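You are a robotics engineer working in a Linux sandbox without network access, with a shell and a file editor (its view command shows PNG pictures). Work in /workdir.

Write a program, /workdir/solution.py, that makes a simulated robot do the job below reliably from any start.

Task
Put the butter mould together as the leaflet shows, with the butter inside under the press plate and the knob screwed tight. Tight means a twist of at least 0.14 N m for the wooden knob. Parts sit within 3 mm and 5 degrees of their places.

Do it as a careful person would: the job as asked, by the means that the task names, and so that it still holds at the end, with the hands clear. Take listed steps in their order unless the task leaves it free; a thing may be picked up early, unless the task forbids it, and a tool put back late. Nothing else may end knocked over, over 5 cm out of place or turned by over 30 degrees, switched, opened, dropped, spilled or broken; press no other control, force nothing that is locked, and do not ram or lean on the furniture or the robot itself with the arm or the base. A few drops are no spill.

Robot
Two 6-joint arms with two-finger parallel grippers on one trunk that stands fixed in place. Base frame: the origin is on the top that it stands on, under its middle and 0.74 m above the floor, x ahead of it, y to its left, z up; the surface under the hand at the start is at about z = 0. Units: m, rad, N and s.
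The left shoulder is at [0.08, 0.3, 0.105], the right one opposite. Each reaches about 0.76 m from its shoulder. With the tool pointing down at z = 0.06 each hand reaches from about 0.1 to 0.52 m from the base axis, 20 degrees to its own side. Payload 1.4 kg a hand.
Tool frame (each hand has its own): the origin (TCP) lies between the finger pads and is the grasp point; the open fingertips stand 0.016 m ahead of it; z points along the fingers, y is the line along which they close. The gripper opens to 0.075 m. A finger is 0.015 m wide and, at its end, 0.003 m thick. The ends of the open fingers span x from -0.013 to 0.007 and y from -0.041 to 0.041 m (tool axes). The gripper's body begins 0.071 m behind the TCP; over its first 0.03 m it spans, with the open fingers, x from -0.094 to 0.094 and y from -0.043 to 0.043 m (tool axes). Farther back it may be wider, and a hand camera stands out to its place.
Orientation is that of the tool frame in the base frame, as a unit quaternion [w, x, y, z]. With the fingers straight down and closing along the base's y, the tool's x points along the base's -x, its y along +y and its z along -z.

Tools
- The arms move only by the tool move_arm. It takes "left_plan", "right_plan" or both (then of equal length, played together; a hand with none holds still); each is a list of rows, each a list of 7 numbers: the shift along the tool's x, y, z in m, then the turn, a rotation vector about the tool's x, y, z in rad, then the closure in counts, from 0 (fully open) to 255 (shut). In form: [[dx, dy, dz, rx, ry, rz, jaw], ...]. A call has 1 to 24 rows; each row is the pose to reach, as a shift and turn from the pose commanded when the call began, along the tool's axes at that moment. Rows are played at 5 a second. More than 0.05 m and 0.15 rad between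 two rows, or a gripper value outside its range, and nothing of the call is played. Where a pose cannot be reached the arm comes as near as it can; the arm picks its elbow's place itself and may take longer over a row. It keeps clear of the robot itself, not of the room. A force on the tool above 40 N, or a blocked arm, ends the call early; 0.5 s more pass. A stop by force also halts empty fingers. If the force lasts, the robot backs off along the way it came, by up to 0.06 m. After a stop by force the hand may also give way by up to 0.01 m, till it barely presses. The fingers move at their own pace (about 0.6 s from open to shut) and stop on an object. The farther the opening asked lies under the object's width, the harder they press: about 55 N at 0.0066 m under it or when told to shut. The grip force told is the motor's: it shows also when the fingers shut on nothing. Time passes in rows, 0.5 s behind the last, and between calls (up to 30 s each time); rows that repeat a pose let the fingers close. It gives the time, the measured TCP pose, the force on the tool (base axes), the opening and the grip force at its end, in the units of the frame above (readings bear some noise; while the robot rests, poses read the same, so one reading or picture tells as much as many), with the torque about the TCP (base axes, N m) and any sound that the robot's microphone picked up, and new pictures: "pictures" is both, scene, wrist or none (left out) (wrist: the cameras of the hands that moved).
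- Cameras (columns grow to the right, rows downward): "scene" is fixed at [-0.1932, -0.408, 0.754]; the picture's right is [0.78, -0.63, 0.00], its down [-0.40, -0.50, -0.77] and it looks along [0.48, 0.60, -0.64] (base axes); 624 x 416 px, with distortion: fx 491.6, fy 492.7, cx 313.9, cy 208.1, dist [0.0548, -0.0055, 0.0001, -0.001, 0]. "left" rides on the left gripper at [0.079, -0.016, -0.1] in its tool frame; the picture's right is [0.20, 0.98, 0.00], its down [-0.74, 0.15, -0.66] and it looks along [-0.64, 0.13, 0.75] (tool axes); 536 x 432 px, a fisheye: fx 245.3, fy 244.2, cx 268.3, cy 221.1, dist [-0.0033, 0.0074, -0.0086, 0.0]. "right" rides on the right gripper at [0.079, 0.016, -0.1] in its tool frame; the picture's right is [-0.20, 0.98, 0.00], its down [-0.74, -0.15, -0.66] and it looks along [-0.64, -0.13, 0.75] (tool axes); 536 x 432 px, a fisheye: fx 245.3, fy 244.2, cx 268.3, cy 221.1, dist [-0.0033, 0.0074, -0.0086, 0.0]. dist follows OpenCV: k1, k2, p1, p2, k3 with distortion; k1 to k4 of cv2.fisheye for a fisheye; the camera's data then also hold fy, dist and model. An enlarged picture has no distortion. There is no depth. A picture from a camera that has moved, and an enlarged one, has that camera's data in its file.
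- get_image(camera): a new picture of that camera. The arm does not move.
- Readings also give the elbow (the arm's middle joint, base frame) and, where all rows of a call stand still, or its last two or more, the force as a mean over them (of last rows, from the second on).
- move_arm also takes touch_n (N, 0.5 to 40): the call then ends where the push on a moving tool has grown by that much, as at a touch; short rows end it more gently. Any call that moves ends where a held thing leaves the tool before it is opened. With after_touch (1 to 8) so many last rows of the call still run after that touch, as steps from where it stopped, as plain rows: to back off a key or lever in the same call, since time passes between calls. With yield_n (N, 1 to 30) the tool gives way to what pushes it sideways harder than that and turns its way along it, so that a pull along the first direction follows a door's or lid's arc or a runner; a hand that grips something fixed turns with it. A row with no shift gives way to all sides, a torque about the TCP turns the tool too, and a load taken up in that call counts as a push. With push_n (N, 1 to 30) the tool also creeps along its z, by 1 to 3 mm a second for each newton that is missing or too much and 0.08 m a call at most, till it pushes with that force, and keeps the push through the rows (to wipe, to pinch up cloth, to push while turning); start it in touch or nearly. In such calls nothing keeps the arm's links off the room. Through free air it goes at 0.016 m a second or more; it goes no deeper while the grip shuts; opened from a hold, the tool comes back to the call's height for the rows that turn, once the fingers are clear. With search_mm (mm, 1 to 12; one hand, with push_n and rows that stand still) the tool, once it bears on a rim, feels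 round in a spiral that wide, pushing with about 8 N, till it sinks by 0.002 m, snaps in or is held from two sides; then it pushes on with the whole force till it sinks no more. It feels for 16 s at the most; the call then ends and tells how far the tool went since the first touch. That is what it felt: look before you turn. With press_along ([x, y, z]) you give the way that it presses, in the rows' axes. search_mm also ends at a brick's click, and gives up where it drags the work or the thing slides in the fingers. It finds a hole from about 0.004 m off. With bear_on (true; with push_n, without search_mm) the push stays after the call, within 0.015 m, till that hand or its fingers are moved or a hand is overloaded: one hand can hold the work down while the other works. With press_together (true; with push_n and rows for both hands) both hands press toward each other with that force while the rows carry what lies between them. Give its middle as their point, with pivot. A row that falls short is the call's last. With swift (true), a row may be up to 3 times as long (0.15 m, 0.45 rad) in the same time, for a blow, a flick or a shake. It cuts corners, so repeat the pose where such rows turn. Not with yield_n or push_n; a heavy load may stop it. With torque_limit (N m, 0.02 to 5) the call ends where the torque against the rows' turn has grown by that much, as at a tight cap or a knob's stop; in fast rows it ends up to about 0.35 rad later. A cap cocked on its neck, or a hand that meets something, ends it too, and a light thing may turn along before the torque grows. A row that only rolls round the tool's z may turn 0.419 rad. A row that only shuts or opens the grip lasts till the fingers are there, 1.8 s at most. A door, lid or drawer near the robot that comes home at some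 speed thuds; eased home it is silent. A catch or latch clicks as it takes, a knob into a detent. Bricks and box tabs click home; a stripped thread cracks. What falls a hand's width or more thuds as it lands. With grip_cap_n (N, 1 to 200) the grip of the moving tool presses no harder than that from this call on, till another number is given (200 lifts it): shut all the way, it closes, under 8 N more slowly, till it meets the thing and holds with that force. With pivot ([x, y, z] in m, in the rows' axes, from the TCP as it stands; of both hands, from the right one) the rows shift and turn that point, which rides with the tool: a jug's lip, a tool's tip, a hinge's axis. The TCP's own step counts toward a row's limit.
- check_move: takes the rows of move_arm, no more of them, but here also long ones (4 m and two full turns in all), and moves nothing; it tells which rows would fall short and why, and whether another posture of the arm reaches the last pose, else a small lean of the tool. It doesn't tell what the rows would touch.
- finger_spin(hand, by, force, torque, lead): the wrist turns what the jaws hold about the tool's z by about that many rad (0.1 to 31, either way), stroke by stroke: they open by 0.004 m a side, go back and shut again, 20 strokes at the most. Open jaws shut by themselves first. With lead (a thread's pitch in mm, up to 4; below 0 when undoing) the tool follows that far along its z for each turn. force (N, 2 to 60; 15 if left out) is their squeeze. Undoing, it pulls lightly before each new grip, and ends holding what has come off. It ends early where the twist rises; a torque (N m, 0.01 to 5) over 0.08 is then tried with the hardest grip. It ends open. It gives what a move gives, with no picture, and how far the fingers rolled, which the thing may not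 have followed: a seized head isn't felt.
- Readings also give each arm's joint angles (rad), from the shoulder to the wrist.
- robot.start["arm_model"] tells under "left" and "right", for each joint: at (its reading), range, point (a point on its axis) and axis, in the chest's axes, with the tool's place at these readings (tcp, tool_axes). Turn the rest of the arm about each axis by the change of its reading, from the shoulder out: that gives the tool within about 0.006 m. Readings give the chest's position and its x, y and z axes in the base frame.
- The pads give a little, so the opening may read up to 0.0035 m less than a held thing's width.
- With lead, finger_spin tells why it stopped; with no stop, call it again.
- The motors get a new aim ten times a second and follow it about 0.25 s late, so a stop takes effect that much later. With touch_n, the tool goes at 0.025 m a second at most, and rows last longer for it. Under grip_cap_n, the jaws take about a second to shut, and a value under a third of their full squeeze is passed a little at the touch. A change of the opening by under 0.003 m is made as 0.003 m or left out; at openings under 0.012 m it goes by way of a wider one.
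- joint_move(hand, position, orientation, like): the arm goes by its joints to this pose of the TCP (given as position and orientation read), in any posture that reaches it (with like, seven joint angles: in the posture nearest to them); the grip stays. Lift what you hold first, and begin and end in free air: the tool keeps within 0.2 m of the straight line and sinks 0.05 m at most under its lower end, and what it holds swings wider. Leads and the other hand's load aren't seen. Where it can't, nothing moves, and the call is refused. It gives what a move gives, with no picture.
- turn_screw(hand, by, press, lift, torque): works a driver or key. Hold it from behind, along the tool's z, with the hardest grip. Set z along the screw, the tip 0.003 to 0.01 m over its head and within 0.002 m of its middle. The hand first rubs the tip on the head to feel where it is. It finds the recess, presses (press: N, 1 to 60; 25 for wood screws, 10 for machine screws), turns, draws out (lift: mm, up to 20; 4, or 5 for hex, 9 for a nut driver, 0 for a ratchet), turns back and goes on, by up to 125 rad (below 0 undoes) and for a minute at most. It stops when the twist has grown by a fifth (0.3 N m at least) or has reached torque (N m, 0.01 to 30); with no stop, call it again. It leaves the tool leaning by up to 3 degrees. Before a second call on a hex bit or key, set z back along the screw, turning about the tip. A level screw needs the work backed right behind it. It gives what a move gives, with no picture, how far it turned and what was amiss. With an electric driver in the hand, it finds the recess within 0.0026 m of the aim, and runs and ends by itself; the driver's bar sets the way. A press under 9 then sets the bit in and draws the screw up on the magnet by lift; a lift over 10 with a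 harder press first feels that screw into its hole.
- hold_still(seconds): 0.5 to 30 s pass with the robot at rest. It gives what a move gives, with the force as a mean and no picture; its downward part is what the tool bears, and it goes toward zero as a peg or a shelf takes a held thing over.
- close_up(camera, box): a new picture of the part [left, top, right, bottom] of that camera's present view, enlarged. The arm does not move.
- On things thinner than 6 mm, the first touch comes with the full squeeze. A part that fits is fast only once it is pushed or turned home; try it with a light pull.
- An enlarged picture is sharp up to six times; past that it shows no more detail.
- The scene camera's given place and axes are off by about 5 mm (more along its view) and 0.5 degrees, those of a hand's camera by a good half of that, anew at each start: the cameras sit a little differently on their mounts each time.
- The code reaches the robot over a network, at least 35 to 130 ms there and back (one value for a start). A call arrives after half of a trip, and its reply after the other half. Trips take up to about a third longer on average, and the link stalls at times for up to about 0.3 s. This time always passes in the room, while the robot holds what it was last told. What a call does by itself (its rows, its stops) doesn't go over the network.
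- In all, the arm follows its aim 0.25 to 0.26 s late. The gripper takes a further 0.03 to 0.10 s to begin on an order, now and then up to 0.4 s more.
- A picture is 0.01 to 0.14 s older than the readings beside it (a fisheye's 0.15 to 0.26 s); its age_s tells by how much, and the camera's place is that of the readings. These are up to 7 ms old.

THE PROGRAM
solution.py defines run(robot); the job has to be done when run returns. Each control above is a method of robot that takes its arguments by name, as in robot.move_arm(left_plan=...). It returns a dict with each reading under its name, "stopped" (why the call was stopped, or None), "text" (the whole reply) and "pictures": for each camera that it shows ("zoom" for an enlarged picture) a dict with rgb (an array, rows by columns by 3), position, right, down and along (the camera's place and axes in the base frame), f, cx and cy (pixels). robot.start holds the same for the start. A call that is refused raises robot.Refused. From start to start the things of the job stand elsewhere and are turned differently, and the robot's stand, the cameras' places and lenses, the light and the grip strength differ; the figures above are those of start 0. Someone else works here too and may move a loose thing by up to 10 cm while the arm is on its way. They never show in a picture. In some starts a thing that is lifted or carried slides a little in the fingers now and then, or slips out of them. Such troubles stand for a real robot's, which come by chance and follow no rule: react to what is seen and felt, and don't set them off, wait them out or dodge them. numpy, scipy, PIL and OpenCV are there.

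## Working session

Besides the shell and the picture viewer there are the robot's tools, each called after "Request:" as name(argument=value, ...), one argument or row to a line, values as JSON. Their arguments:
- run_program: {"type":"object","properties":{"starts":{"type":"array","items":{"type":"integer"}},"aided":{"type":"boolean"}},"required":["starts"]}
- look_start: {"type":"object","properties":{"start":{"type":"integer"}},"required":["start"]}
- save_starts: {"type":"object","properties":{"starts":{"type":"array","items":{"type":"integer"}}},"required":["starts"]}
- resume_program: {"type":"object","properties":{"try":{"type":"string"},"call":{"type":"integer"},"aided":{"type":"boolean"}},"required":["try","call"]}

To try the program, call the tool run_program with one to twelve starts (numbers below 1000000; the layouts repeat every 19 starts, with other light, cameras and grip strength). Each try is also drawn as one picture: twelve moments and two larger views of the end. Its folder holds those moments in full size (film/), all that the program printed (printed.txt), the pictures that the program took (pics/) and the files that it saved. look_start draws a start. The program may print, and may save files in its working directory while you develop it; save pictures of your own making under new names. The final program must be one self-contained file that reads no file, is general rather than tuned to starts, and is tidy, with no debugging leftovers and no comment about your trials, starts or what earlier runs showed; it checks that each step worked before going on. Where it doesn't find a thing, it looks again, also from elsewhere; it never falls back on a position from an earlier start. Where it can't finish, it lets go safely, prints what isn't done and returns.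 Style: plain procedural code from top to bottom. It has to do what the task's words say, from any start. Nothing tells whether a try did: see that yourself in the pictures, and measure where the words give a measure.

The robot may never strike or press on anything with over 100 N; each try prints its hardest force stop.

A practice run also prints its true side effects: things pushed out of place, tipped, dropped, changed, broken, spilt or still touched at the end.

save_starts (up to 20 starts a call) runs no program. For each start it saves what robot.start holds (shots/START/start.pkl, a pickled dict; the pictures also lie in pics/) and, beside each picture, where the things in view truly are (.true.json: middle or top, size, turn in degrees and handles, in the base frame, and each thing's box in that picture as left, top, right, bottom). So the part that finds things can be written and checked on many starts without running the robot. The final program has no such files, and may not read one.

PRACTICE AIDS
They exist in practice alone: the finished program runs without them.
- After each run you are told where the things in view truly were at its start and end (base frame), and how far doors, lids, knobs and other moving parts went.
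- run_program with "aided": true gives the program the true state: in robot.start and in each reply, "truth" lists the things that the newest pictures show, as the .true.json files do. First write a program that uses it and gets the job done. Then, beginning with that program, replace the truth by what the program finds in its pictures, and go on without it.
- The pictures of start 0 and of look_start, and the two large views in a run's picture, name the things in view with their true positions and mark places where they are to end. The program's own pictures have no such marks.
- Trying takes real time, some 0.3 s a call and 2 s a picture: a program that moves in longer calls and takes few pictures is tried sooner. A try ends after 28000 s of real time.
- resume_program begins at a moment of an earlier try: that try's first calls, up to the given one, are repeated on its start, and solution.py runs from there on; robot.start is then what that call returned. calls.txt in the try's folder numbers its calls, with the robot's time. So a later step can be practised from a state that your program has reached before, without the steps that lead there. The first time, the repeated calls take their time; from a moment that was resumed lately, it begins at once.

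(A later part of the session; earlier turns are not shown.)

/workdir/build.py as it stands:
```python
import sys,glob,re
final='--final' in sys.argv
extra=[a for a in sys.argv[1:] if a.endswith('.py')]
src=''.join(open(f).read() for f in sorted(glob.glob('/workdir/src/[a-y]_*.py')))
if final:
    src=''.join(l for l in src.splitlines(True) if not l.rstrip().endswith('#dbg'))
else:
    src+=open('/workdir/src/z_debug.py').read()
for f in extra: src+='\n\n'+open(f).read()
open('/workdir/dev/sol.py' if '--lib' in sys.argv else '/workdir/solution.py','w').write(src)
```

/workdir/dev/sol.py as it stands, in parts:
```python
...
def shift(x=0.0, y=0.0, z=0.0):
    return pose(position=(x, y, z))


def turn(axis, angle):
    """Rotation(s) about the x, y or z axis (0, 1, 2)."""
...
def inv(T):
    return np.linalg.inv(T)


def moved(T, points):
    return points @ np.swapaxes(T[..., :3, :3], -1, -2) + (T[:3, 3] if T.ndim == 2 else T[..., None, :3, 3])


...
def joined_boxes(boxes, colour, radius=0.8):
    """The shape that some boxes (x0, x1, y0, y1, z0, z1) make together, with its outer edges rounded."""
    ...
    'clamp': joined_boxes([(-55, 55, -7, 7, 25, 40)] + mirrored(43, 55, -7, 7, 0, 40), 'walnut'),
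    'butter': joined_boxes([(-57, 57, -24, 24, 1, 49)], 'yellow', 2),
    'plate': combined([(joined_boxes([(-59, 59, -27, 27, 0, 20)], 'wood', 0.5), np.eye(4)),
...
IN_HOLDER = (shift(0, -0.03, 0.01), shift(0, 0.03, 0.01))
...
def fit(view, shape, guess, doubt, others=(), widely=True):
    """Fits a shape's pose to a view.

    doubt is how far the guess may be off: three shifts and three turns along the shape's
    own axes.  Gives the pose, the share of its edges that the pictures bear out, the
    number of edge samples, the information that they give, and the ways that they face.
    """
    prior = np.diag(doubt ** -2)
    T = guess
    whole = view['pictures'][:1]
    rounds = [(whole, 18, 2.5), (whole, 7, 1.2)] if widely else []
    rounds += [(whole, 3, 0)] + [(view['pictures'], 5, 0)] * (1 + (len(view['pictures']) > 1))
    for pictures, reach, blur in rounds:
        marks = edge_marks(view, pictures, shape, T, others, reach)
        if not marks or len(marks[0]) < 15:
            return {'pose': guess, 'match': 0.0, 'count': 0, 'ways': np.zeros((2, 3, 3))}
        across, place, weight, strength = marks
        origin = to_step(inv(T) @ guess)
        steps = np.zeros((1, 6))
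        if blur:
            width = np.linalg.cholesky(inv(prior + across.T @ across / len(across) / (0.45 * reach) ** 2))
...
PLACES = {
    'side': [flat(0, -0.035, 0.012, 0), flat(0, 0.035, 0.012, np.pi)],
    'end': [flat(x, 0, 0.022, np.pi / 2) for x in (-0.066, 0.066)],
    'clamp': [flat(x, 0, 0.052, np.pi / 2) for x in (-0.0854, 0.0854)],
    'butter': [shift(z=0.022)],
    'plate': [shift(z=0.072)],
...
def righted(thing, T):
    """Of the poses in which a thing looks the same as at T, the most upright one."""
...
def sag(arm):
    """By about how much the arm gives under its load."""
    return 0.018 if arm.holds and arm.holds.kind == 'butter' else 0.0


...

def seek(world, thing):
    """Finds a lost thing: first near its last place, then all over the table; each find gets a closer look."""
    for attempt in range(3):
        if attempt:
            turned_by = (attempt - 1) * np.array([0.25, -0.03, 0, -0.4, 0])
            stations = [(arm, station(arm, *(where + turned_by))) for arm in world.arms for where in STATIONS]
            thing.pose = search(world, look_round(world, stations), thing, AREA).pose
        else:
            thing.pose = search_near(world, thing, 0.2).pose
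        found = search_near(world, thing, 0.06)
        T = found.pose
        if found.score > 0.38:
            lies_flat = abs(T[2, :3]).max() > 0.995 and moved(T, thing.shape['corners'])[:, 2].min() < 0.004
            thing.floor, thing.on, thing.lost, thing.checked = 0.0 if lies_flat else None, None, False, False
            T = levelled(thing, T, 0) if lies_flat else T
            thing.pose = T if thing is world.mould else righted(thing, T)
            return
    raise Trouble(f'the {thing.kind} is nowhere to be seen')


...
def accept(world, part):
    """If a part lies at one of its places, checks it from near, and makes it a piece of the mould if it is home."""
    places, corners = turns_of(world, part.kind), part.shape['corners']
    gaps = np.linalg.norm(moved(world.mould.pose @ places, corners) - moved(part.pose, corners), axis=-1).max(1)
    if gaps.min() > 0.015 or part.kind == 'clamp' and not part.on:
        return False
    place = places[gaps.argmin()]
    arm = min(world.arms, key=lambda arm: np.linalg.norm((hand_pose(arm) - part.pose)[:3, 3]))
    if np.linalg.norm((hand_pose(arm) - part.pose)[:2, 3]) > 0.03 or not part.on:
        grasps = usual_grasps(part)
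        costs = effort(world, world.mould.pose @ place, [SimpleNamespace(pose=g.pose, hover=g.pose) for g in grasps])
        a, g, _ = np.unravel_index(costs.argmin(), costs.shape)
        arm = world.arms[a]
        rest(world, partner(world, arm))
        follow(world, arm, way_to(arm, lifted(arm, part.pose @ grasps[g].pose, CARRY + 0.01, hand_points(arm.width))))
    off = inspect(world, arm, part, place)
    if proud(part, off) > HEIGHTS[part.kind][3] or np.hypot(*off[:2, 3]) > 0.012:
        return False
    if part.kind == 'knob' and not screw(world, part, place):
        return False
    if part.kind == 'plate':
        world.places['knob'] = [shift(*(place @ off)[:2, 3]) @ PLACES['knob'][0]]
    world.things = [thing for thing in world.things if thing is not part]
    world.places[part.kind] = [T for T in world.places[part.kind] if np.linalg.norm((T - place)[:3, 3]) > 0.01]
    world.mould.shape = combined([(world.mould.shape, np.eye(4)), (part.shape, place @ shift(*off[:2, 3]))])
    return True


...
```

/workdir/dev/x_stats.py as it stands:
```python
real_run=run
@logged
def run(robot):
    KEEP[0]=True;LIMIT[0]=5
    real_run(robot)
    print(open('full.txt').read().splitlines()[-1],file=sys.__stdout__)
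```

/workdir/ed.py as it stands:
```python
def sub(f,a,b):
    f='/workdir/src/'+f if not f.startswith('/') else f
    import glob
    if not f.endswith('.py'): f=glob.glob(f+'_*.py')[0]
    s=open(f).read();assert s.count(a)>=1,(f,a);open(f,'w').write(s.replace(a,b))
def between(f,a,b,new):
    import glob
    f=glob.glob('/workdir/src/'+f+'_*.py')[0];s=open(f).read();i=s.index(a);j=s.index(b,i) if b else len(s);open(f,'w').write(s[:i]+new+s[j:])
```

```bash
cd /workdir && cp -r src src_ctx10 && cat > /tmp/e.py <<'EOF'
from ed import *
sub('b',"""    whole = view['pictures'][:1]
    rounds = [(whole, 18, 2.5), (whole, 7, 1.2)] if widely else []
    rounds += [(whole, 3, 0)] + [(view['pictures'], 5, 0)] * (1 + (len(view['pictures']) > 1))
""","""    whole, every = view['pictures'][:1], view['pictures']
    rounds = [(whole, 18, 2.5), (whole, 7, 1.2)] * widely + [(whole, 3, 0)]
    rounds += [(every, 12, 2), (every, 5, 0)] * (len(every) > 1) + [(every, 5, 0)]
""")
sub('a',"joined_boxes([(-57, 57, -24, 24, 1, 49)], 'yellow', 2)","joined_boxes([(-56.3, 56.3, -24.2, 24.2, 0.8, 49.2)], 'yellow', 3)")
sub('e',"return 0.018 if arm.holds","return 0.024 if arm.holds")
sub('g',"""    if part.kind == 'plate':
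        world.places['knob'] = [shift(*(place @ off)[:2, 3]) @ PLACES['knob'][0]]
""","""    seated = place @ shift(*off[:2, 3]) if part.kind in ('butter', 'plate') else place
    if part.kind == 'plate':
        world.places['knob'] = [shift(*seated[:2, 3]) @ PLACES['knob'][0]]
""")
sub('g',"(part.shape, place @ shift(*off[:2, 3]))])","(part.shape, seated)])")
sub('f',"""def seek(world, thing):""","""def note_holder(world, thing):
    \"\"\"Ties a board that is found standing in a slot to its holder again.\"\"\"
    middle = thing.shape['middle']
    for holder, slot, angle in itertools.product(world.things, IN_HOLDER, (0, np.pi)):
        T = holder.pose @ slot @ turn(2, angle)
        off = inv(T) @ thing.pose
        if holder.kind == thing.kind + ' holder' and off[1, 1] > 0.95 and abs(moved(off, middle) - middle).max() < 0.005:
            thing.pose, thing.on, thing.floor = T, holder, slot[2, 3]


def seek(world, thing):""")
sub('f',"""            thing.pose = T if thing is world.mould else righted(thing, T)
""","""            thing.pose = T if thing is world.mould else righted(thing, T)
            note_holder(world, thing)
""")
EOF
PYTHONPATH=. python3 /tmp/e.py; python3 build.py --lib; grep -n "widely=False" src/*.py
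```

```text
src/f_survey.py:123:            found = fit(view, thing.shape, found['pose'] @ turn(2, np.pi), spread(10, 3.5), widely=False)
src/f_survey.py:235:        own, other = (fit(view, SHAPES['grooves'], P, spread(0.05, 0.02), standing(world, part), widely=False)['match']
```

```bash
cd /workdir/dev && cat t_flip4.py; (time timeout 550 python3 t_flip4.py 2>&1 | tail -12)
```

```text
import sys,glob,pickle,os
sys.path.insert(0,'/workdir/dev')
from sol import *
import sol
sys.modules['solution']=sol
S=SHAPES['side'];F=turn(2,np.pi)
R=[]
def report(tag,view,T,others,doubt):
    for h in (0,1):
        P=fit(view,S,T@F if h else T,doubt,others)['pose']@(F if h else np.eye(4))
        a,b=(fit(view,SHAPES['grooves'],X,spread(.05,.02),others,widely=False) for X in (P,P@F));R.append((a['match'],b['match'],a['count'],b['count']))
        if a['match']<max(b['match']+.08,.38): print(tag,h,np.array(R[-1])*(100,100,1,1))
for d in sorted(glob.glob('/workdir/runs/05[89]*')+glob.glob('/workdir/runs/040*')):
    for f in sorted(glob.glob(d+'/k0[0-3]*_insp.pkl')):
        view,k,shape,M,place,P,truth=pickle.load(open(f,'rb'))
        if k=='side': report(d[-2:]+f[-13:-4],view,P,[(shape,M)],spread((2,1.5,3),(1,2,.7)))
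    for f in sorted(glob.glob(d+'/k0[0-3]*_refit.pkl')):
        view,k,T,floor,others,truth=pickle.load(open(f,'rb'))
        if k=='side': report(d[-2:]+f[-14:-4],view,T,others,spread((3,3,1.5),(.5,.5,1.3)))
R=np.array(R);print(len(R),np.percentile(R,[5,10,25,50,90],axis=0)*(100,100,1,1))
48k009_refit 0 [20.5 54.2 37.  96. ]
48k009_refit 1 [21.9 54.9 37.  96. ]
50k003_refit 1 [37.6 22.4 91.  37. ]
55k003_refit 0 [37.6 15.3 91.  37. ]
55k003_refit 1 [37.6 14.7 91.  37. ]
55k011_refit 0 [37.6 17.4 88.  38. ]
55k011_refit 1 [37.7 19.1 87.  38. ]
350 [[37.  12.3 34.  35. ]
 [38.6 13.6 35.9 36. ]
 [46.5 16.3 39.  39. ]
 [57.  20.  53.  49.5]
 [69.1 28.9 90.  84. ]]
real	2m31.508s
user	3m4.522s
sys	0m10.894s
```

```bash
cd /workdir && python3 build.py dev/x_stats.py
```

```text
(no output)
```

Request:
run_program(
  starts=[68,69,70,71,72,73,74,75,76,77,78,79],
)

```text
start 68: the program ran to its end; ended at 869 s after 471 calls; force stops 0; side effects: none; picture: runs/077_start68/film.png
truly, at the start (base frame, m): mould base middle [0.224, 0.227, 0.011], turned -108.0 degrees; mould side middle [0.229, 0.582, 0.045], turned 77.0 degrees; mould end middle [0.423, 0.473, 0.04], turned -52.0 degrees; mould clamp middle [0.424, 0.263, 0.02], turned -87.0 degrees; mould side middle [0.288, 0.568, 0.045], turned 77.0 degrees; mould end middle [0.46, 0.426, 0.04], turned -52.0 degrees; mould clamp middle [0.214, -0.072, 0.02], turned 177.0 degrees; butter block middle [0.418, 0.019, 0.029], turned -93.0 degrees; press plate middle [0.326, -0.144, 0.016], turned 19.0 degrees; wooden knob middle [0.449, -0.15, 0.019], turned -153.0 degrees; end holder middle [0.442, 0.449, 0.012], turned -52.0 degrees; leaflet middle [0.635, 0.223, 0.133], turned -90.0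 degrees; butter dish middle [0.418, 0.019, 0.005], turned -93.0 degrees; side holder middle [0.258, 0.575, 0.012], turned -103.0 degrees
truly, at the end (base frame, m): mould base middle [0.224, 0.227, 0.011], turned -108.0 degrees; mould side middle [0.191, 0.238, 0.047], turned -108.0 degrees; mould end middle [0.245, 0.291, 0.052], turned -108.0 degrees; mould clamp middle [0.197, 0.146, 0.072], turned -108.0 degrees; mould side middle [0.257, 0.216, 0.047], turned 72.0 degrees; mould end middle [0.203, 0.164, 0.052], turned -108.0 degrees; mould clamp middle [0.251, 0.309, 0.072], turned -108.0 degrees; butter block middle [0.223, 0.227, 0.047], turned -108.0 degrees; press plate middle [0.224, 0.227, 0.088], turned 71.0 degrees; wooden knob middle [0.224, 0.227, 0.111], turned -76.0 degrees; side holder middle [0.258, 0.575, 0.012], turned -103.0 degrees; end holder middle [0.442, 0.449, 0.012], turned -52.0 degrees
The mould is together and the knob is tight.

start 69: the program ran to its end; ended at 1789 s after 787 calls; force stops 0; side effects: none; picture: runs/077_start69/film.png
truly, at the start (base frame, m): mould base middle [0.302, 0.15, 0.011], turned -17.0 degrees; mould side middle [0.209, 0.387, 0.045], turned 116.0 degrees; mould end middle [0.448, 0.383, 0.04], turned -124.0 degrees; mould clamp middle [0.238, -0.182, 0.02], turned -126.0 degrees; mould side middle [0.263, 0.413, 0.045], turned 116.0 degrees; mould end middle [0.415, 0.334, 0.04], turned -124.0 degrees; mould clamp middle [0.352, -0.345, 0.02], turned 33.0 degrees; butter block middle [0.437, -0.082, 0.029], turned -63.0 degrees; press plate middle [0.472, -0.365, 0.016], turned -133.0 degrees; wooden knob middle [0.296, -0.047, 0.019], turned -130.0 degrees;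 side holder middle [0.236, 0.4, 0.012], turned -64.0 degrees; butter dish middle [0.437, -0.082, 0.005], turned -63.0 degrees; end holder middle [0.431, 0.359, 0.012], turned -124.0 degrees
truly, at the end (base frame, m): mould base middle [0.302, 0.151, 0.011], turned -17.0 degrees; mould side middle [0.292, 0.117, 0.047], turned -17.0 degrees; mould end middle [0.238, 0.17, 0.052], turned 163.0 degrees; mould clamp middle [0.221, 0.176, 0.072], turned -17.0 degrees; mould side middle [0.312, 0.184, 0.047], turned 163.0 degrees; mould end middle [0.365, 0.131, 0.052], turned 163.0 degrees; mould clamp middle [0.384, 0.125, 0.072], turned 163.0 degrees; press plate middle [0.302, 0.151, 0.088], turned -17.0 degrees; wooden knob middle [0.302, 0.151, 0.111], turned -10.0 degrees; side holder middle [0.236, 0.4, 0.012], turned -64.0 degrees; end holder middle [0.431, 0.359, 0.012], turned -124.0 degrees
The mould is together and the knob is tight.

start 70: the program ran to its end; ended at 791 s after 413 calls; force stops 0; side effects: none; picture: runs/077_start70/film.png
truly, at the start (base frame, m): mould base middle [0.197, 0.01, 0.011], turned -96.0 degrees; mould side middle [0.264, 0.329, 0.045], turned 86.0 degrees; mould end middle [0.439, 0.272, 0.04], turned -81.0 degrees; mould clamp middle [0.245, -0.244, 0.02], turned 116.0 degrees; mould side middle [0.324, 0.325, 0.045], turned 86.0 degrees; mould end middle [0.449, 0.213, 0.04], turned -81.0 degrees; mould clamp middle [0.394, 0.006, 0.02], turned 78.0 degrees; butter block middle [0.432, -0.218, 0.029], turned -83.0 degrees; press plate middle [0.369, -0.408, 0.016], turned -125.0 degrees; wooden knob middle [0.523, -0.343, 0.019], turned 69.0 degrees; end holder middle [0.444, 0.243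, 0.012], turned -81.0 degrees; butter dish middle [0.432, -0.218, 0.005], turned -83.0 degrees; side holder middle [0.294, 0.327, 0.012], turned -94.0 degrees; scrubbing brush middle [0.71, 0.473, 0.042], turned -96.0 degrees; leaflet middle [0.659, 0.009, 0.133], turned -88.0 degrees
truly, at the end (base frame, m): mould base middle [0.197, 0.01, 0.011], turned -96.0 degrees; mould side middle [0.232, 0.006, 0.047], turned 83.0 degrees; mould end middle [0.189, -0.057, 0.052], turned -96.0 degrees; mould clamp middle [0.187, -0.075, 0.072], turned 83.0 degrees; mould side middle [0.162, 0.014, 0.047], turned -97.0 degrees; mould end middle [0.205, 0.076, 0.052], turned -96.0 degrees; mould clamp middle [0.207, 0.095, 0.072], turned 83.0 degrees; press plate middle [0.197, 0.01, 0.088], turned -97.0 degrees; wooden knob middle [0.197, 0.01, 0.111], turned -1.0 degrees; side holder middle [0.294, 0.327, 0.012], turned -94.0 degrees; end holder middle [0.444, 0.243, 0.012], turned -81.0 degrees; butter dish middle [0.432, -0.218, 0.005], turned -83.0 degrees
The mould is together and the knob is tight.

start 71: the program ran to its end; ended at 777 s after 446 calls; force stops 0; side effects: none; picture: runs/077_start71/film.png
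truly, at the start (base frame, m): mould base middle [0.236, 0.087, 0.011], turned -176.0 degrees; mould side middle [0.223, 0.303, 0.045], turned 121.0 degrees; mould end middle [0.441, 0.257, 0.04], turned -79.0 degrees; mould clamp middle [0.485, 0.053, 0.02], turned -170.0 degrees; mould side middle [0.274, 0.333, 0.045], turned 121.0 degrees; mould end middle [0.453, 0.198, 0.04], turned -79.0 degrees; mould clamp middle [0.181, -0.14, 0.02], turned -82.0 degrees; butter block middle [0.47, -0.11, 0.029], turned -90.0 degrees; press plate middle [0.376, -0.323, 0.016], turned -40.0 degrees; wooden knob middle [0.622, -0.159, 0.019], turned -86.0 degrees; end holder middle [0.447, 0.228, 0.012], turned -79.0 degrees; side holder middle [0.248, 0.318, 0.012], turned -59.0 degrees; butter dish middle [0.47, -0.11, 0.005], turned -90.0 degrees; leaflet middle [0.664, 0.13, 0.133], turned -84.0 degrees; scrubbing brush middle [0.71, 0.573, 0.042], turned -96.0 degrees
truly, at the end (base frame, m): mould base middle [0.236, 0.087, 0.011], turned -176.0 degrees; mould side middle [0.238, 0.052, 0.047], turned 4.0 degrees; mould end middle [0.303, 0.091, 0.052], turned -177.0 degrees; mould clamp middle [0.15, 0.082, 0.072], turned -176.0 degrees; mould side middle [0.234, 0.122, 0.047], turned -176.0 degrees; mould end middle [0.169, 0.083, 0.052], turned -176.0 degrees; mould clamp middle [0.321, 0.092, 0.072], turned 4.0 degrees; press plate middle [0.236, 0.087, 0.088], turned 4.0 degrees; wooden knob middle [0.236, 0.087, 0.111], turned -25.0 degrees; side holder middle [0.248, 0.318, 0.012], turned -59.0 degrees; end holder middle [0.447, 0.228, 0.012], turned -79.0 degrees
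The mould is together and the knob is tight.

start 72: the program ran to its end; ended at 813 s after 431 calls; force stops 0; side effects: none; picture: runs/077_start72/film.png
truly, at the start (base frame, m): mould base middle [0.255, 0.279, 0.011], turned -18.0 degrees; mould side middle [0.302, 0.549, 0.045], turned 97.0 degrees; mould end middle [0.471, 0.397, 0.04], turned -55.0 degrees; mould clamp middle [0.347, 0.122, 0.02], turned 70.0 degrees; mould side middle [0.362, 0.557, 0.045], turned 97.0 degrees; mould end middle [0.505, 0.348, 0.04], turned -55.0 degrees; mould clamp middle [0.335, 0.047, 0.02], turned -112.0 degrees; butter block middle [0.474, 0.012, 0.029], turned -93.0 degrees; press plate middle [0.436, -0.186, 0.016], turned 77.0 degrees; wooden knob middle [0.241, -0.126, 0.019], turned 15.0 degrees; end holder middle [0.488, 0.372, 0.012], turned -55.0 degrees; leaflet middle [0.674, 0.249, 0.133], turned -89.0 degrees; side holder middle [0.332, 0.553, 0.012], turned -83.0 degrees; butter dish middle [0.474, 0.012, 0.005], turned -93.0 degrees
truly, at the end (base frame, m): mould base middle [0.255, 0.279, 0.011], turned -18.0 degrees; mould side middle [0.265, 0.312, 0.047], turned 162.0 degrees; mould end middle [0.19, 0.299, 0.052], turned -18.0 degrees; mould clamp middle [0.336, 0.253, 0.072], turned 162.0 degrees; mould side middle [0.244, 0.246, 0.047], turned -18.0 degrees; mould end middle [0.317, 0.258, 0.052], turned -18.0 degrees; mould clamp middle [0.173, 0.305, 0.072], turned -18.0 degrees; butter block middle [0.253, 0.279, 0.047], turned -18.0 degrees; press plate middle [0.255, 0.279, 0.088], turned 162.0 degrees; wooden knob middle [0.255, 0.279, 0.111], turned -20.0 degrees; side holder middle [0.332, 0.552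, 0.012], turned -83.0 degrees; end holder middle [0.488, 0.373, 0.012], turned -55.0 degrees
The mould is together and the knob is tight.

start 73: the program ran to its end; ended at 796 s after 448 calls; force stops 0; side effects: none; picture: runs/077_start73/film.png
truly, at the start (base frame, m): mould base middle [0.247, -0.079, 0.011], turned -178.0 degrees; mould side middle [0.193, 0.179, 0.045], turned 79.0 degrees; mould end middle [0.386, 0.151, 0.04], turned -81.0 degrees; mould clamp middle [0.296, -0.544, 0.02], turned -43.0 degrees; mould side middle [0.251, 0.168, 0.045], turned 79.0 degrees; mould end middle [0.396, 0.092, 0.04], turned -81.0 degrees; mould clamp middle [0.193, -0.224, 0.02], turned 3.0 degrees; butter block middle [0.396, -0.386, 0.029], turned -79.0 degrees; press plate middle [0.175, -0.451, 0.016], turned 102.0 degrees; wooden knob middle [0.424, -0.201, 0.019], turned 40.0 degrees; butter dish middle [0.396, -0.386, 0.005], turned -79.0 degrees; end holder middle [0.391, 0.122, 0.012], turned -81.0 degrees; side holder middle [0.222, 0.174, 0.012], turned -101.0 degrees; scrubbing brush middle [0.71, 0.373, 0.042], turned -96.0 degrees; leaflet middle [0.645, -0.061, 0.133], turned -92.0 degrees
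truly, at the end (base frame, m): mould base middle [0.247, -0.08, 0.011], turned -178.0 degrees; mould side middle [0.248, -0.115, 0.047], turned 2.0 degrees; mould end middle [0.314, -0.077, 0.052], turned -178.0 degrees; mould clamp middle [0.162, -0.083, 0.072], turned 2.0 degrees; mould side middle [0.246, -0.045, 0.047], turned -178.0 degrees; mould end middle [0.18, -0.083, 0.052], turned -178.0 degrees; mould clamp middle [0.333, -0.076, 0.072], turned 2.0 degrees; butter block middle [0.251, -0.083, 0.047], turned 2.0 degrees; press plate middle [0.246, -0.079, 0.088], turned -178.0 degrees; wooden knob middle [0.246, -0.079, 0.111], turned -66.0 degrees; butter dish middle [0.396, -0.386, 0.005], turned -79.0 degrees; side holder middle [0.222, 0.174, 0.012], turned -101.0 degrees; end holder middle [0.391, 0.122, 0.012], turned -81.0 degrees
The mould is together and the knob is tight.

start 74: the program ran to its end; ended at 755 s after 399 calls; force stops 0; side effects: none; picture: runs/077_start74/film.png
truly, at the start (base frame, m): mould base middle [0.3, 0.012, 0.011], turned -156.0 degrees; mould side middle [0.231, 0.3, 0.045], turned 114.0 degrees; mould end middle [0.452, 0.262, 0.04], turned -84.0 degrees; mould clamp middle [0.193, -0.159, 0.02], turned -81.0 degrees; mould side middle [0.286, 0.324, 0.045], turned 114.0 degrees; mould end middle [0.458, 0.202, 0.04], turned -84.0 degrees; mould clamp middle [0.191, -0.422, 0.02], turned 88.0 degrees; butter block middle [0.458, -0.221, 0.029], turned -90.0 degrees; press plate middle [0.477, -0.381, 0.016], turned -20.0 degrees; wooden knob middle [0.291, -0.146, 0.019], turned 57.0 degrees; end holder middle [0.455, 0.232, 0.012], turned -84.0 degrees; butter dish middle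 [0.458, -0.221, 0.005], turned -90.0 degrees; side holder middle [0.259, 0.312, 0.012], turned -66.0 degrees; leaflet middle [0.667, -0.058, 0.133], turned -94.0 degrees; scrubbing brush middle [0.71, 0.473, 0.042], turned -96.0 degrees
truly, at the end (base frame, m): mould base middle [0.3, 0.012, 0.011], turned -156.0 degrees; mould side middle [0.314, -0.02, 0.047], turned 24.0 degrees; mould end middle [0.36, 0.039, 0.052], turned -156.0 degrees; mould clamp middle [0.377, 0.047, 0.072], turned -156.0 degrees; mould side middle [0.285, 0.044, 0.047], turned -156.0 degrees; mould end middle [0.238, -0.016, 0.052], turned -156.0 degrees; mould clamp middle [0.221, -0.023, 0.072], turned -156.0 degrees; press plate middle [0.298, 0.012, 0.088], turned 24.0 degrees; wooden knob middle [0.298, 0.012, 0.111], turned 98.0 degrees; side holder middle [0.259, 0.312, 0.012], turned -66.0 degrees; end holder middle [0.455, 0.232, 0.012], turned -85.0 degrees; butter dish middle [0.458, -0.221, 0.005], turned -90.0 degrees
The mould is together and the knob is tight.

start 75: the program ran to its end; ended at 1010 s after 514 calls; force stops 0; side effects: none; picture: runs/077_start75/film.png
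truly, at the start (base frame, m): mould base middle [0.221, 0.122, 0.011], turned 178.0 degrees; mould side middle [0.222, 0.458, 0.045], turned 83.0 degrees; mould end middle [0.443, 0.473, 0.04], turned -94.0 degrees; mould clamp middle [0.231, -0.015, 0.02], turned -89.0 degrees; mould side middle [0.282, 0.451, 0.045], turned 83.0 degrees; mould end middle [0.44, 0.413, 0.04], turned -94.0 degrees; mould clamp middle [0.515, -0.086, 0.02], turned -176.0 degrees; butter block middle [0.426, -0.033, 0.029], turned -86.0 degrees; press plate middle [0.267, -0.14, 0.016], turned -128.0 degrees; wooden knob middle [0.57, -0.161, 0.019], turned -100.0 degrees; side holder middle [0.252, 0.455, 0.012], turned -97.0 degrees; butter dish middle [0.426, -0.033, 0.005], turned -86.0 degrees; end holder middle [0.441, 0.443, 0.012], turned -94.0 degrees
truly, at the end (base frame, m): mould base middle [0.221, 0.122, 0.011], turned 178.0 degrees; mould side middle [0.22, 0.087, 0.047], turned -2.0 degrees; mould end middle [0.154, 0.124, 0.052], turned 178.0 degrees; mould clamp middle [0.136, 0.125, 0.072], turned 178.0 degrees; mould side middle [0.222, 0.157, 0.047], turned 178.0 degrees; mould end middle [0.288, 0.12, 0.052], turned 178.0 degrees; mould clamp middle [0.307, 0.119, 0.072], turned 178.0 degrees; press plate middle [0.222, 0.121, 0.088], turned 178.0 degrees; wooden knob middle [0.222, 0.121, 0.111], turned -49.0 degrees; side holder middle [0.252, 0.455, 0.012], turned -97.0 degrees; end holder middle [0.442, 0.443, 0.012], turned -94.0 degrees
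The mould is together and the knob is tight.

start 76: the program ran to its end; ended at 1239 s after 637 calls; force stops 0; side effects: none; picture: runs/077_start76/film.png
truly, at the start (base frame, m): mould base middle [0.387, 0.336, 0.011], turned 26.0 degrees; mould side middle [0.215, 0.617, 0.045], turned 66.0 degrees; mould end middle [0.447, 0.556, 0.04], turned -102.0 degrees; mould clamp middle [0.165, 0.265, 0.02], turned -169.0 degrees; mould side middle [0.269, 0.592, 0.045], turned 66.0 degrees; mould end middle [0.435, 0.497, 0.04], turned -102.0 degrees; mould clamp middle [0.536, -0.099, 0.02], turned -16.0 degrees; butter block middle [0.44, 0.036, 0.029], turned -90.0 degrees; press plate middle [0.373, -0.167, 0.016], turned 59.0 degrees; wooden knob middle [0.139, -0.062, 0.019], turned -21.0 degrees; leaflet middle [0.644, 0.272, 0.133], turned -88.0 degrees; end holder middle [0.441, 0.526, 0.012], turned -102.0 degrees; butter dish middle [0.44, 0.036, 0.005], turned -90.0 degrees; side holder middle [0.242, 0.605, 0.012], turned -114.0 degrees
truly, at the end (base frame, m): mould base middle [0.387, 0.336, 0.011], turned 26.0 degrees; mould side middle [0.372, 0.367, 0.047], turned -154.0 degrees; mould end middle [0.328, 0.306, 0.052], turned -154.0 degrees; mould clamp middle [0.311, 0.298, 0.072], turned -154.0 degrees; mould side middle [0.403, 0.304, 0.047], turned 26.0 degrees; mould end middle [0.448, 0.366, 0.052], turned -154.0 degrees; mould clamp middle [0.465, 0.374, 0.072], turned 26.0 degrees; press plate middle [0.389, 0.336, 0.088], turned 25.0 degrees; wooden knob middle [0.389, 0.336, 0.111], turned 7.0 degrees; side holder middle [0.242, 0.605, 0.012], turned -114.0 degrees; end holder middle [0.441, 0.526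, 0.012], turned -102.0 degrees
The mould is together and the knob is tight.

start 77: the program ran to its end; ended at 939 s after 506 calls; force stops 0; side effects: none; picture: runs/077_start77/film.png
truly, at the start (base frame, m): mould base middle [0.296, 0.056, 0.011], turned -70.0 degrees; mould side middle [0.192, 0.408, 0.045], turned 111.0 degrees; mould end middle [0.397, 0.32, 0.04], turned -57.0 degrees; mould clamp middle [0.444, 0.106, 0.02], turned -3.0 degrees; mould side middle [0.248, 0.43, 0.045], turned 111.0 degrees; mould end middle [0.429, 0.27, 0.04], turned -57.0 degrees; mould clamp middle [0.109, -0.09, 0.02], turned -102.0 degrees; butter block middle [0.469, -0.092, 0.029], turned -87.0 degrees; press plate middle [0.289, -0.313, 0.016], turned 14.0 degrees; wooden knob middle [0.471, -0.313, 0.019], turned -165.0 degrees; side holder middle [0.22, 0.419, 0.012], turned -69.0 degrees; butter dish middle [0.469, -0.092, 0.005], turned -87.0 degrees; end holder middle [0.413, 0.295, 0.012], turned -57.0 degrees; leaflet middle [0.651, 0.055, 0.133], turned -94.0 degrees; scrubbing brush middle [0.71, 0.573, 0.042], turned -96.0 degrees
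truly, at the end (base frame, m): mould base middle [0.296, 0.056, 0.011], turned -70.0 degrees; mould side middle [0.329, 0.069, 0.047], turned 110.0 degrees; mould end middle [0.318, -0.005, 0.052], turned -70.0 degrees; mould clamp middle [0.267, 0.137, 0.072], turned 110.0 degrees; mould side middle [0.263, 0.045, 0.047], turned -70.0 degrees; mould end middle [0.274, 0.12, 0.052], turned -70.0 degrees; mould clamp middle [0.324, -0.024, 0.072], turned 110.0 degrees; butter block middle [0.297, 0.057, 0.047], turned -70.0 degrees; press plate middle [0.297, 0.057, 0.088], turned 109.0 degrees; wooden knob middle [0.297, 0.057, 0.111], turned -125.0 degrees; side holder middle [0.22, 0.419, 0.012], turned -69.0 degrees; end holder middle [0.412, 0.296, 0.012], turned -58.0 degrees
The mould is together and the knob is tight.

start 78: the program ran to its end; ended at 798 s after 449 calls; force stops 0; side effects: none; picture: runs/077_start78/film.png
truly, at the start (base frame, m): mould base middle [0.228, 0.051, 0.011], turned -31.0 degrees; mould side middle [0.212, 0.358, 0.045], turned 81.0 degrees; mould end middle [0.47, 0.317, 0.04], turned -92.0 degrees; mould clamp middle [0.202, -0.151, 0.02], turned -173.0 degrees; mould side middle [0.271, 0.348, 0.045], turned 81.0 degrees; mould end middle [0.468, 0.257, 0.04], turned -92.0 degrees; mould clamp middle [0.244, -0.422, 0.02], turned -102.0 degrees; butter block middle [0.393, -0.167, 0.029], turned -95.0 degrees; press plate middle [0.274, -0.301, 0.016], turned -4.0 degrees; wooden knob middle [0.487, -0.272, 0.019], turned 109.0 degrees; end holder middle [0.469, 0.287, 0.012], turned -92.0 degrees; butter dish middle [0.393, -0.167, 0.005], turned -95.0 degrees; side holder middle [0.241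, 0.353, 0.012], turned -99.0 degrees; scrubbing brush middle [0.66, 0.523, 0.042], turned -96.0 degrees; leaflet middle [0.616, -0.003, 0.133], turned -93.0 degrees
truly, at the end (base frame, m): mould base middle [0.228, 0.051, 0.011], turned -31.0 degrees; mould side middle [0.211, 0.021, 0.047], turned -31.0 degrees; mould end middle [0.286, 0.017, 0.052], turned 149.0 degrees; mould clamp middle [0.302, 0.007, 0.072], turned 149.0 degrees; mould side middle [0.246, 0.081, 0.047], turned 149.0 degrees; mould end middle [0.171, 0.085, 0.052], turned 149.0 degrees; mould clamp middle [0.155, 0.095, 0.072], turned -31.0 degrees; butter block middle [0.23, 0.047, 0.047], turned 150.0 degrees; press plate middle [0.229, 0.05, 0.088], turned 149.0 degrees; wooden knob middle [0.229, 0.05, 0.111], turned -38.0 degrees; side holder middle [0.241, 0.353, 0.012], turned -99.0 degrees; end holder middle [0.469, 0.287, 0.012], turned -92.0 degrees; butter dish middle [0.393, -0.167, 0.005], turned -95.0 degrees
The mould is together and the knob is tight.

start 79: the program ran to its end; ended at 826 s after 425 calls; force stops 0; side effects: none; picture: runs/077_start79/film.png
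truly, at the start (base frame, m): mould base middle [0.348, 0.376, 0.011], turned 175.0 degrees; mould side middle [0.262, 0.634, 0.045], turned 76.0 degrees; mould end middle [0.504, 0.566, 0.04], turned -100.0 degrees; mould clamp middle [0.347, 0.233, 0.02], turned 22.0 degrees; mould side middle [0.32, 0.62, 0.045], turned 76.0 degrees; mould end middle [0.494, 0.507, 0.04], turned -100.0 degrees; mould clamp middle [0.259, 0.198, 0.02], turned -132.0 degrees; butter block middle [0.401, 0.013, 0.029], turned -78.0 degrees; press plate middle [0.178, 0.024, 0.016], turned -8.0 degrees; wooden knob middle [0.512, 0.278, 0.019], turned -9.0 degrees; leaflet middle [0.657, 0.238, 0.133], turned -88.0 degrees; end holder middle [0.499, 0.537, 0.012], turned -100.0 degrees; butter dish middle [0.401, 0.013, 0.005], turned -78.0 degrees; side holder middle [0.291, 0.627, 0.012], turned -104.0 degrees
truly, at the end (base frame, m): mould base middle [0.348, 0.376, 0.011], turned 175.0 degrees; mould side middle [0.352, 0.411, 0.047], turned 175.0 degrees; mould end middle [0.281, 0.382, 0.052], turned -6.0 degrees; mould clamp middle [0.263, 0.384, 0.072], turned 175.0 degrees; mould side middle [0.345, 0.341, 0.047], turned -5.0 degrees; mould end middle [0.414, 0.37, 0.052], turned -5.0 degrees; mould clamp middle [0.434, 0.368, 0.072], turned -5.0 degrees; press plate middle [0.347, 0.376, 0.088], turned -6.0 degrees; wooden knob middle [0.347, 0.376, 0.111], turned -129.0 degrees; side holder middle [0.291, 0.627, 0.012], turned -104.0 degrees; end holder middle [0.499, 0.537, 0.012], turned -100.0 degrees
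The mould is together and the knob is tight.
```

```bash
cd /workdir && ls && wc -l src/* && ls runs | tail -15
```

```text
build.py
dev
ed.py
mont.py
pics
runs
shots
solution.py
src
src_ctx10
src_ctx3
src_ctx9
start0
tr.py
   259 src/a_shapes.py
   297 src/b_vision.py
    97 src/c_arm.py
   366 src/d_plan.py
   151 src/e_move.py
   356 src/f_survey.py
   415 src/g_task.py
    71 src/z_debug.py
  2012 total
074_start66
075_start61
076_start57
077_start68
077_start69
077_start70
077_start71
077_start72
077_start73
077_start74
077_start75
077_start76
077_start77
077_start78
077_start79
```

```bash
cd /workdir && for s in 73 78; do echo "=== $s"; awk '/^pick butter/{p=1} /^pick plate/{p=0} p' runs/077_start$s/full.txt | cut -c1-220 | grep -a 'pick\|miss\|INSPECT\|TRIAL\|width\|CHECK' | head -60; done
```

```text
=== 73
pick butter right pitch 0.1 width 0.05 
  width 0.048 4.1
TRIAL butter True 53.3 [ 0.7  0.9 53.   0.  -0.3 -0. ] []
  miss [-0.1  0.9  0. ]
  miss [-0.1  1.   0. ]
  miss [0.  2.2 0. ]
  miss [-0.   2.6  0. ]
  miss [-0.6  3.3  0. ]
  miss [-0.6  3.9  0. ]
  miss [-1.4  4.1  0. ]
  miss [-1.6  4.3  0. ]
  miss [-2.1  4.   0. ]
  miss [-2.2  4.6  0. ]
  miss [-3.9  4.6  0. ]
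  miss [-3.9  4.6  0. ]
  miss [-4.1  4.8  0. ]
  miss [-3.6  4.9  0. ]
INSPECT butter 0.63 216 6.5 [ 0.1  2.5  6.3 -0.  -0.2 -0.1] []
CHECKPOINT plate1 311
=== 78
pick butter right pitch 0.1 width 0.05 
  width 0.0477 5.0
TRIAL butter True 50.8 [ 0.4 -0.  50.5 -0.3 -0.2  0.2] []
  miss [ 0.4 -0.9  0. ]
  miss [ 0.4 -0.8  0. ]
  miss [ 0.3 -0.8  0. ]
  miss [ 0.3 -1.3  0. ]
  miss [ 5.  -2.7  0. ]
  miss [ 4.8 -4.8  0. ]
  miss [ 5.3 -4.8  0. ]
  miss [ 1.5 -4.9  0. ]
  miss [ 6.8 -4.8  0. ]
  miss [ 8.3 -5.7  0. ]
  miss [ 4.  -5.4  0. ]
  miss [ 4.1 -5.7  0. ]
  miss [ 4.1 -5.4  0. ]
  miss [ 4.1 -5.6  0. ]
INSPECT butter 0.53 252 7.0 [ 0.2 -2.2  6.9  0.2  0.1  0.2] []
CHECKPOINT plate1 307
```

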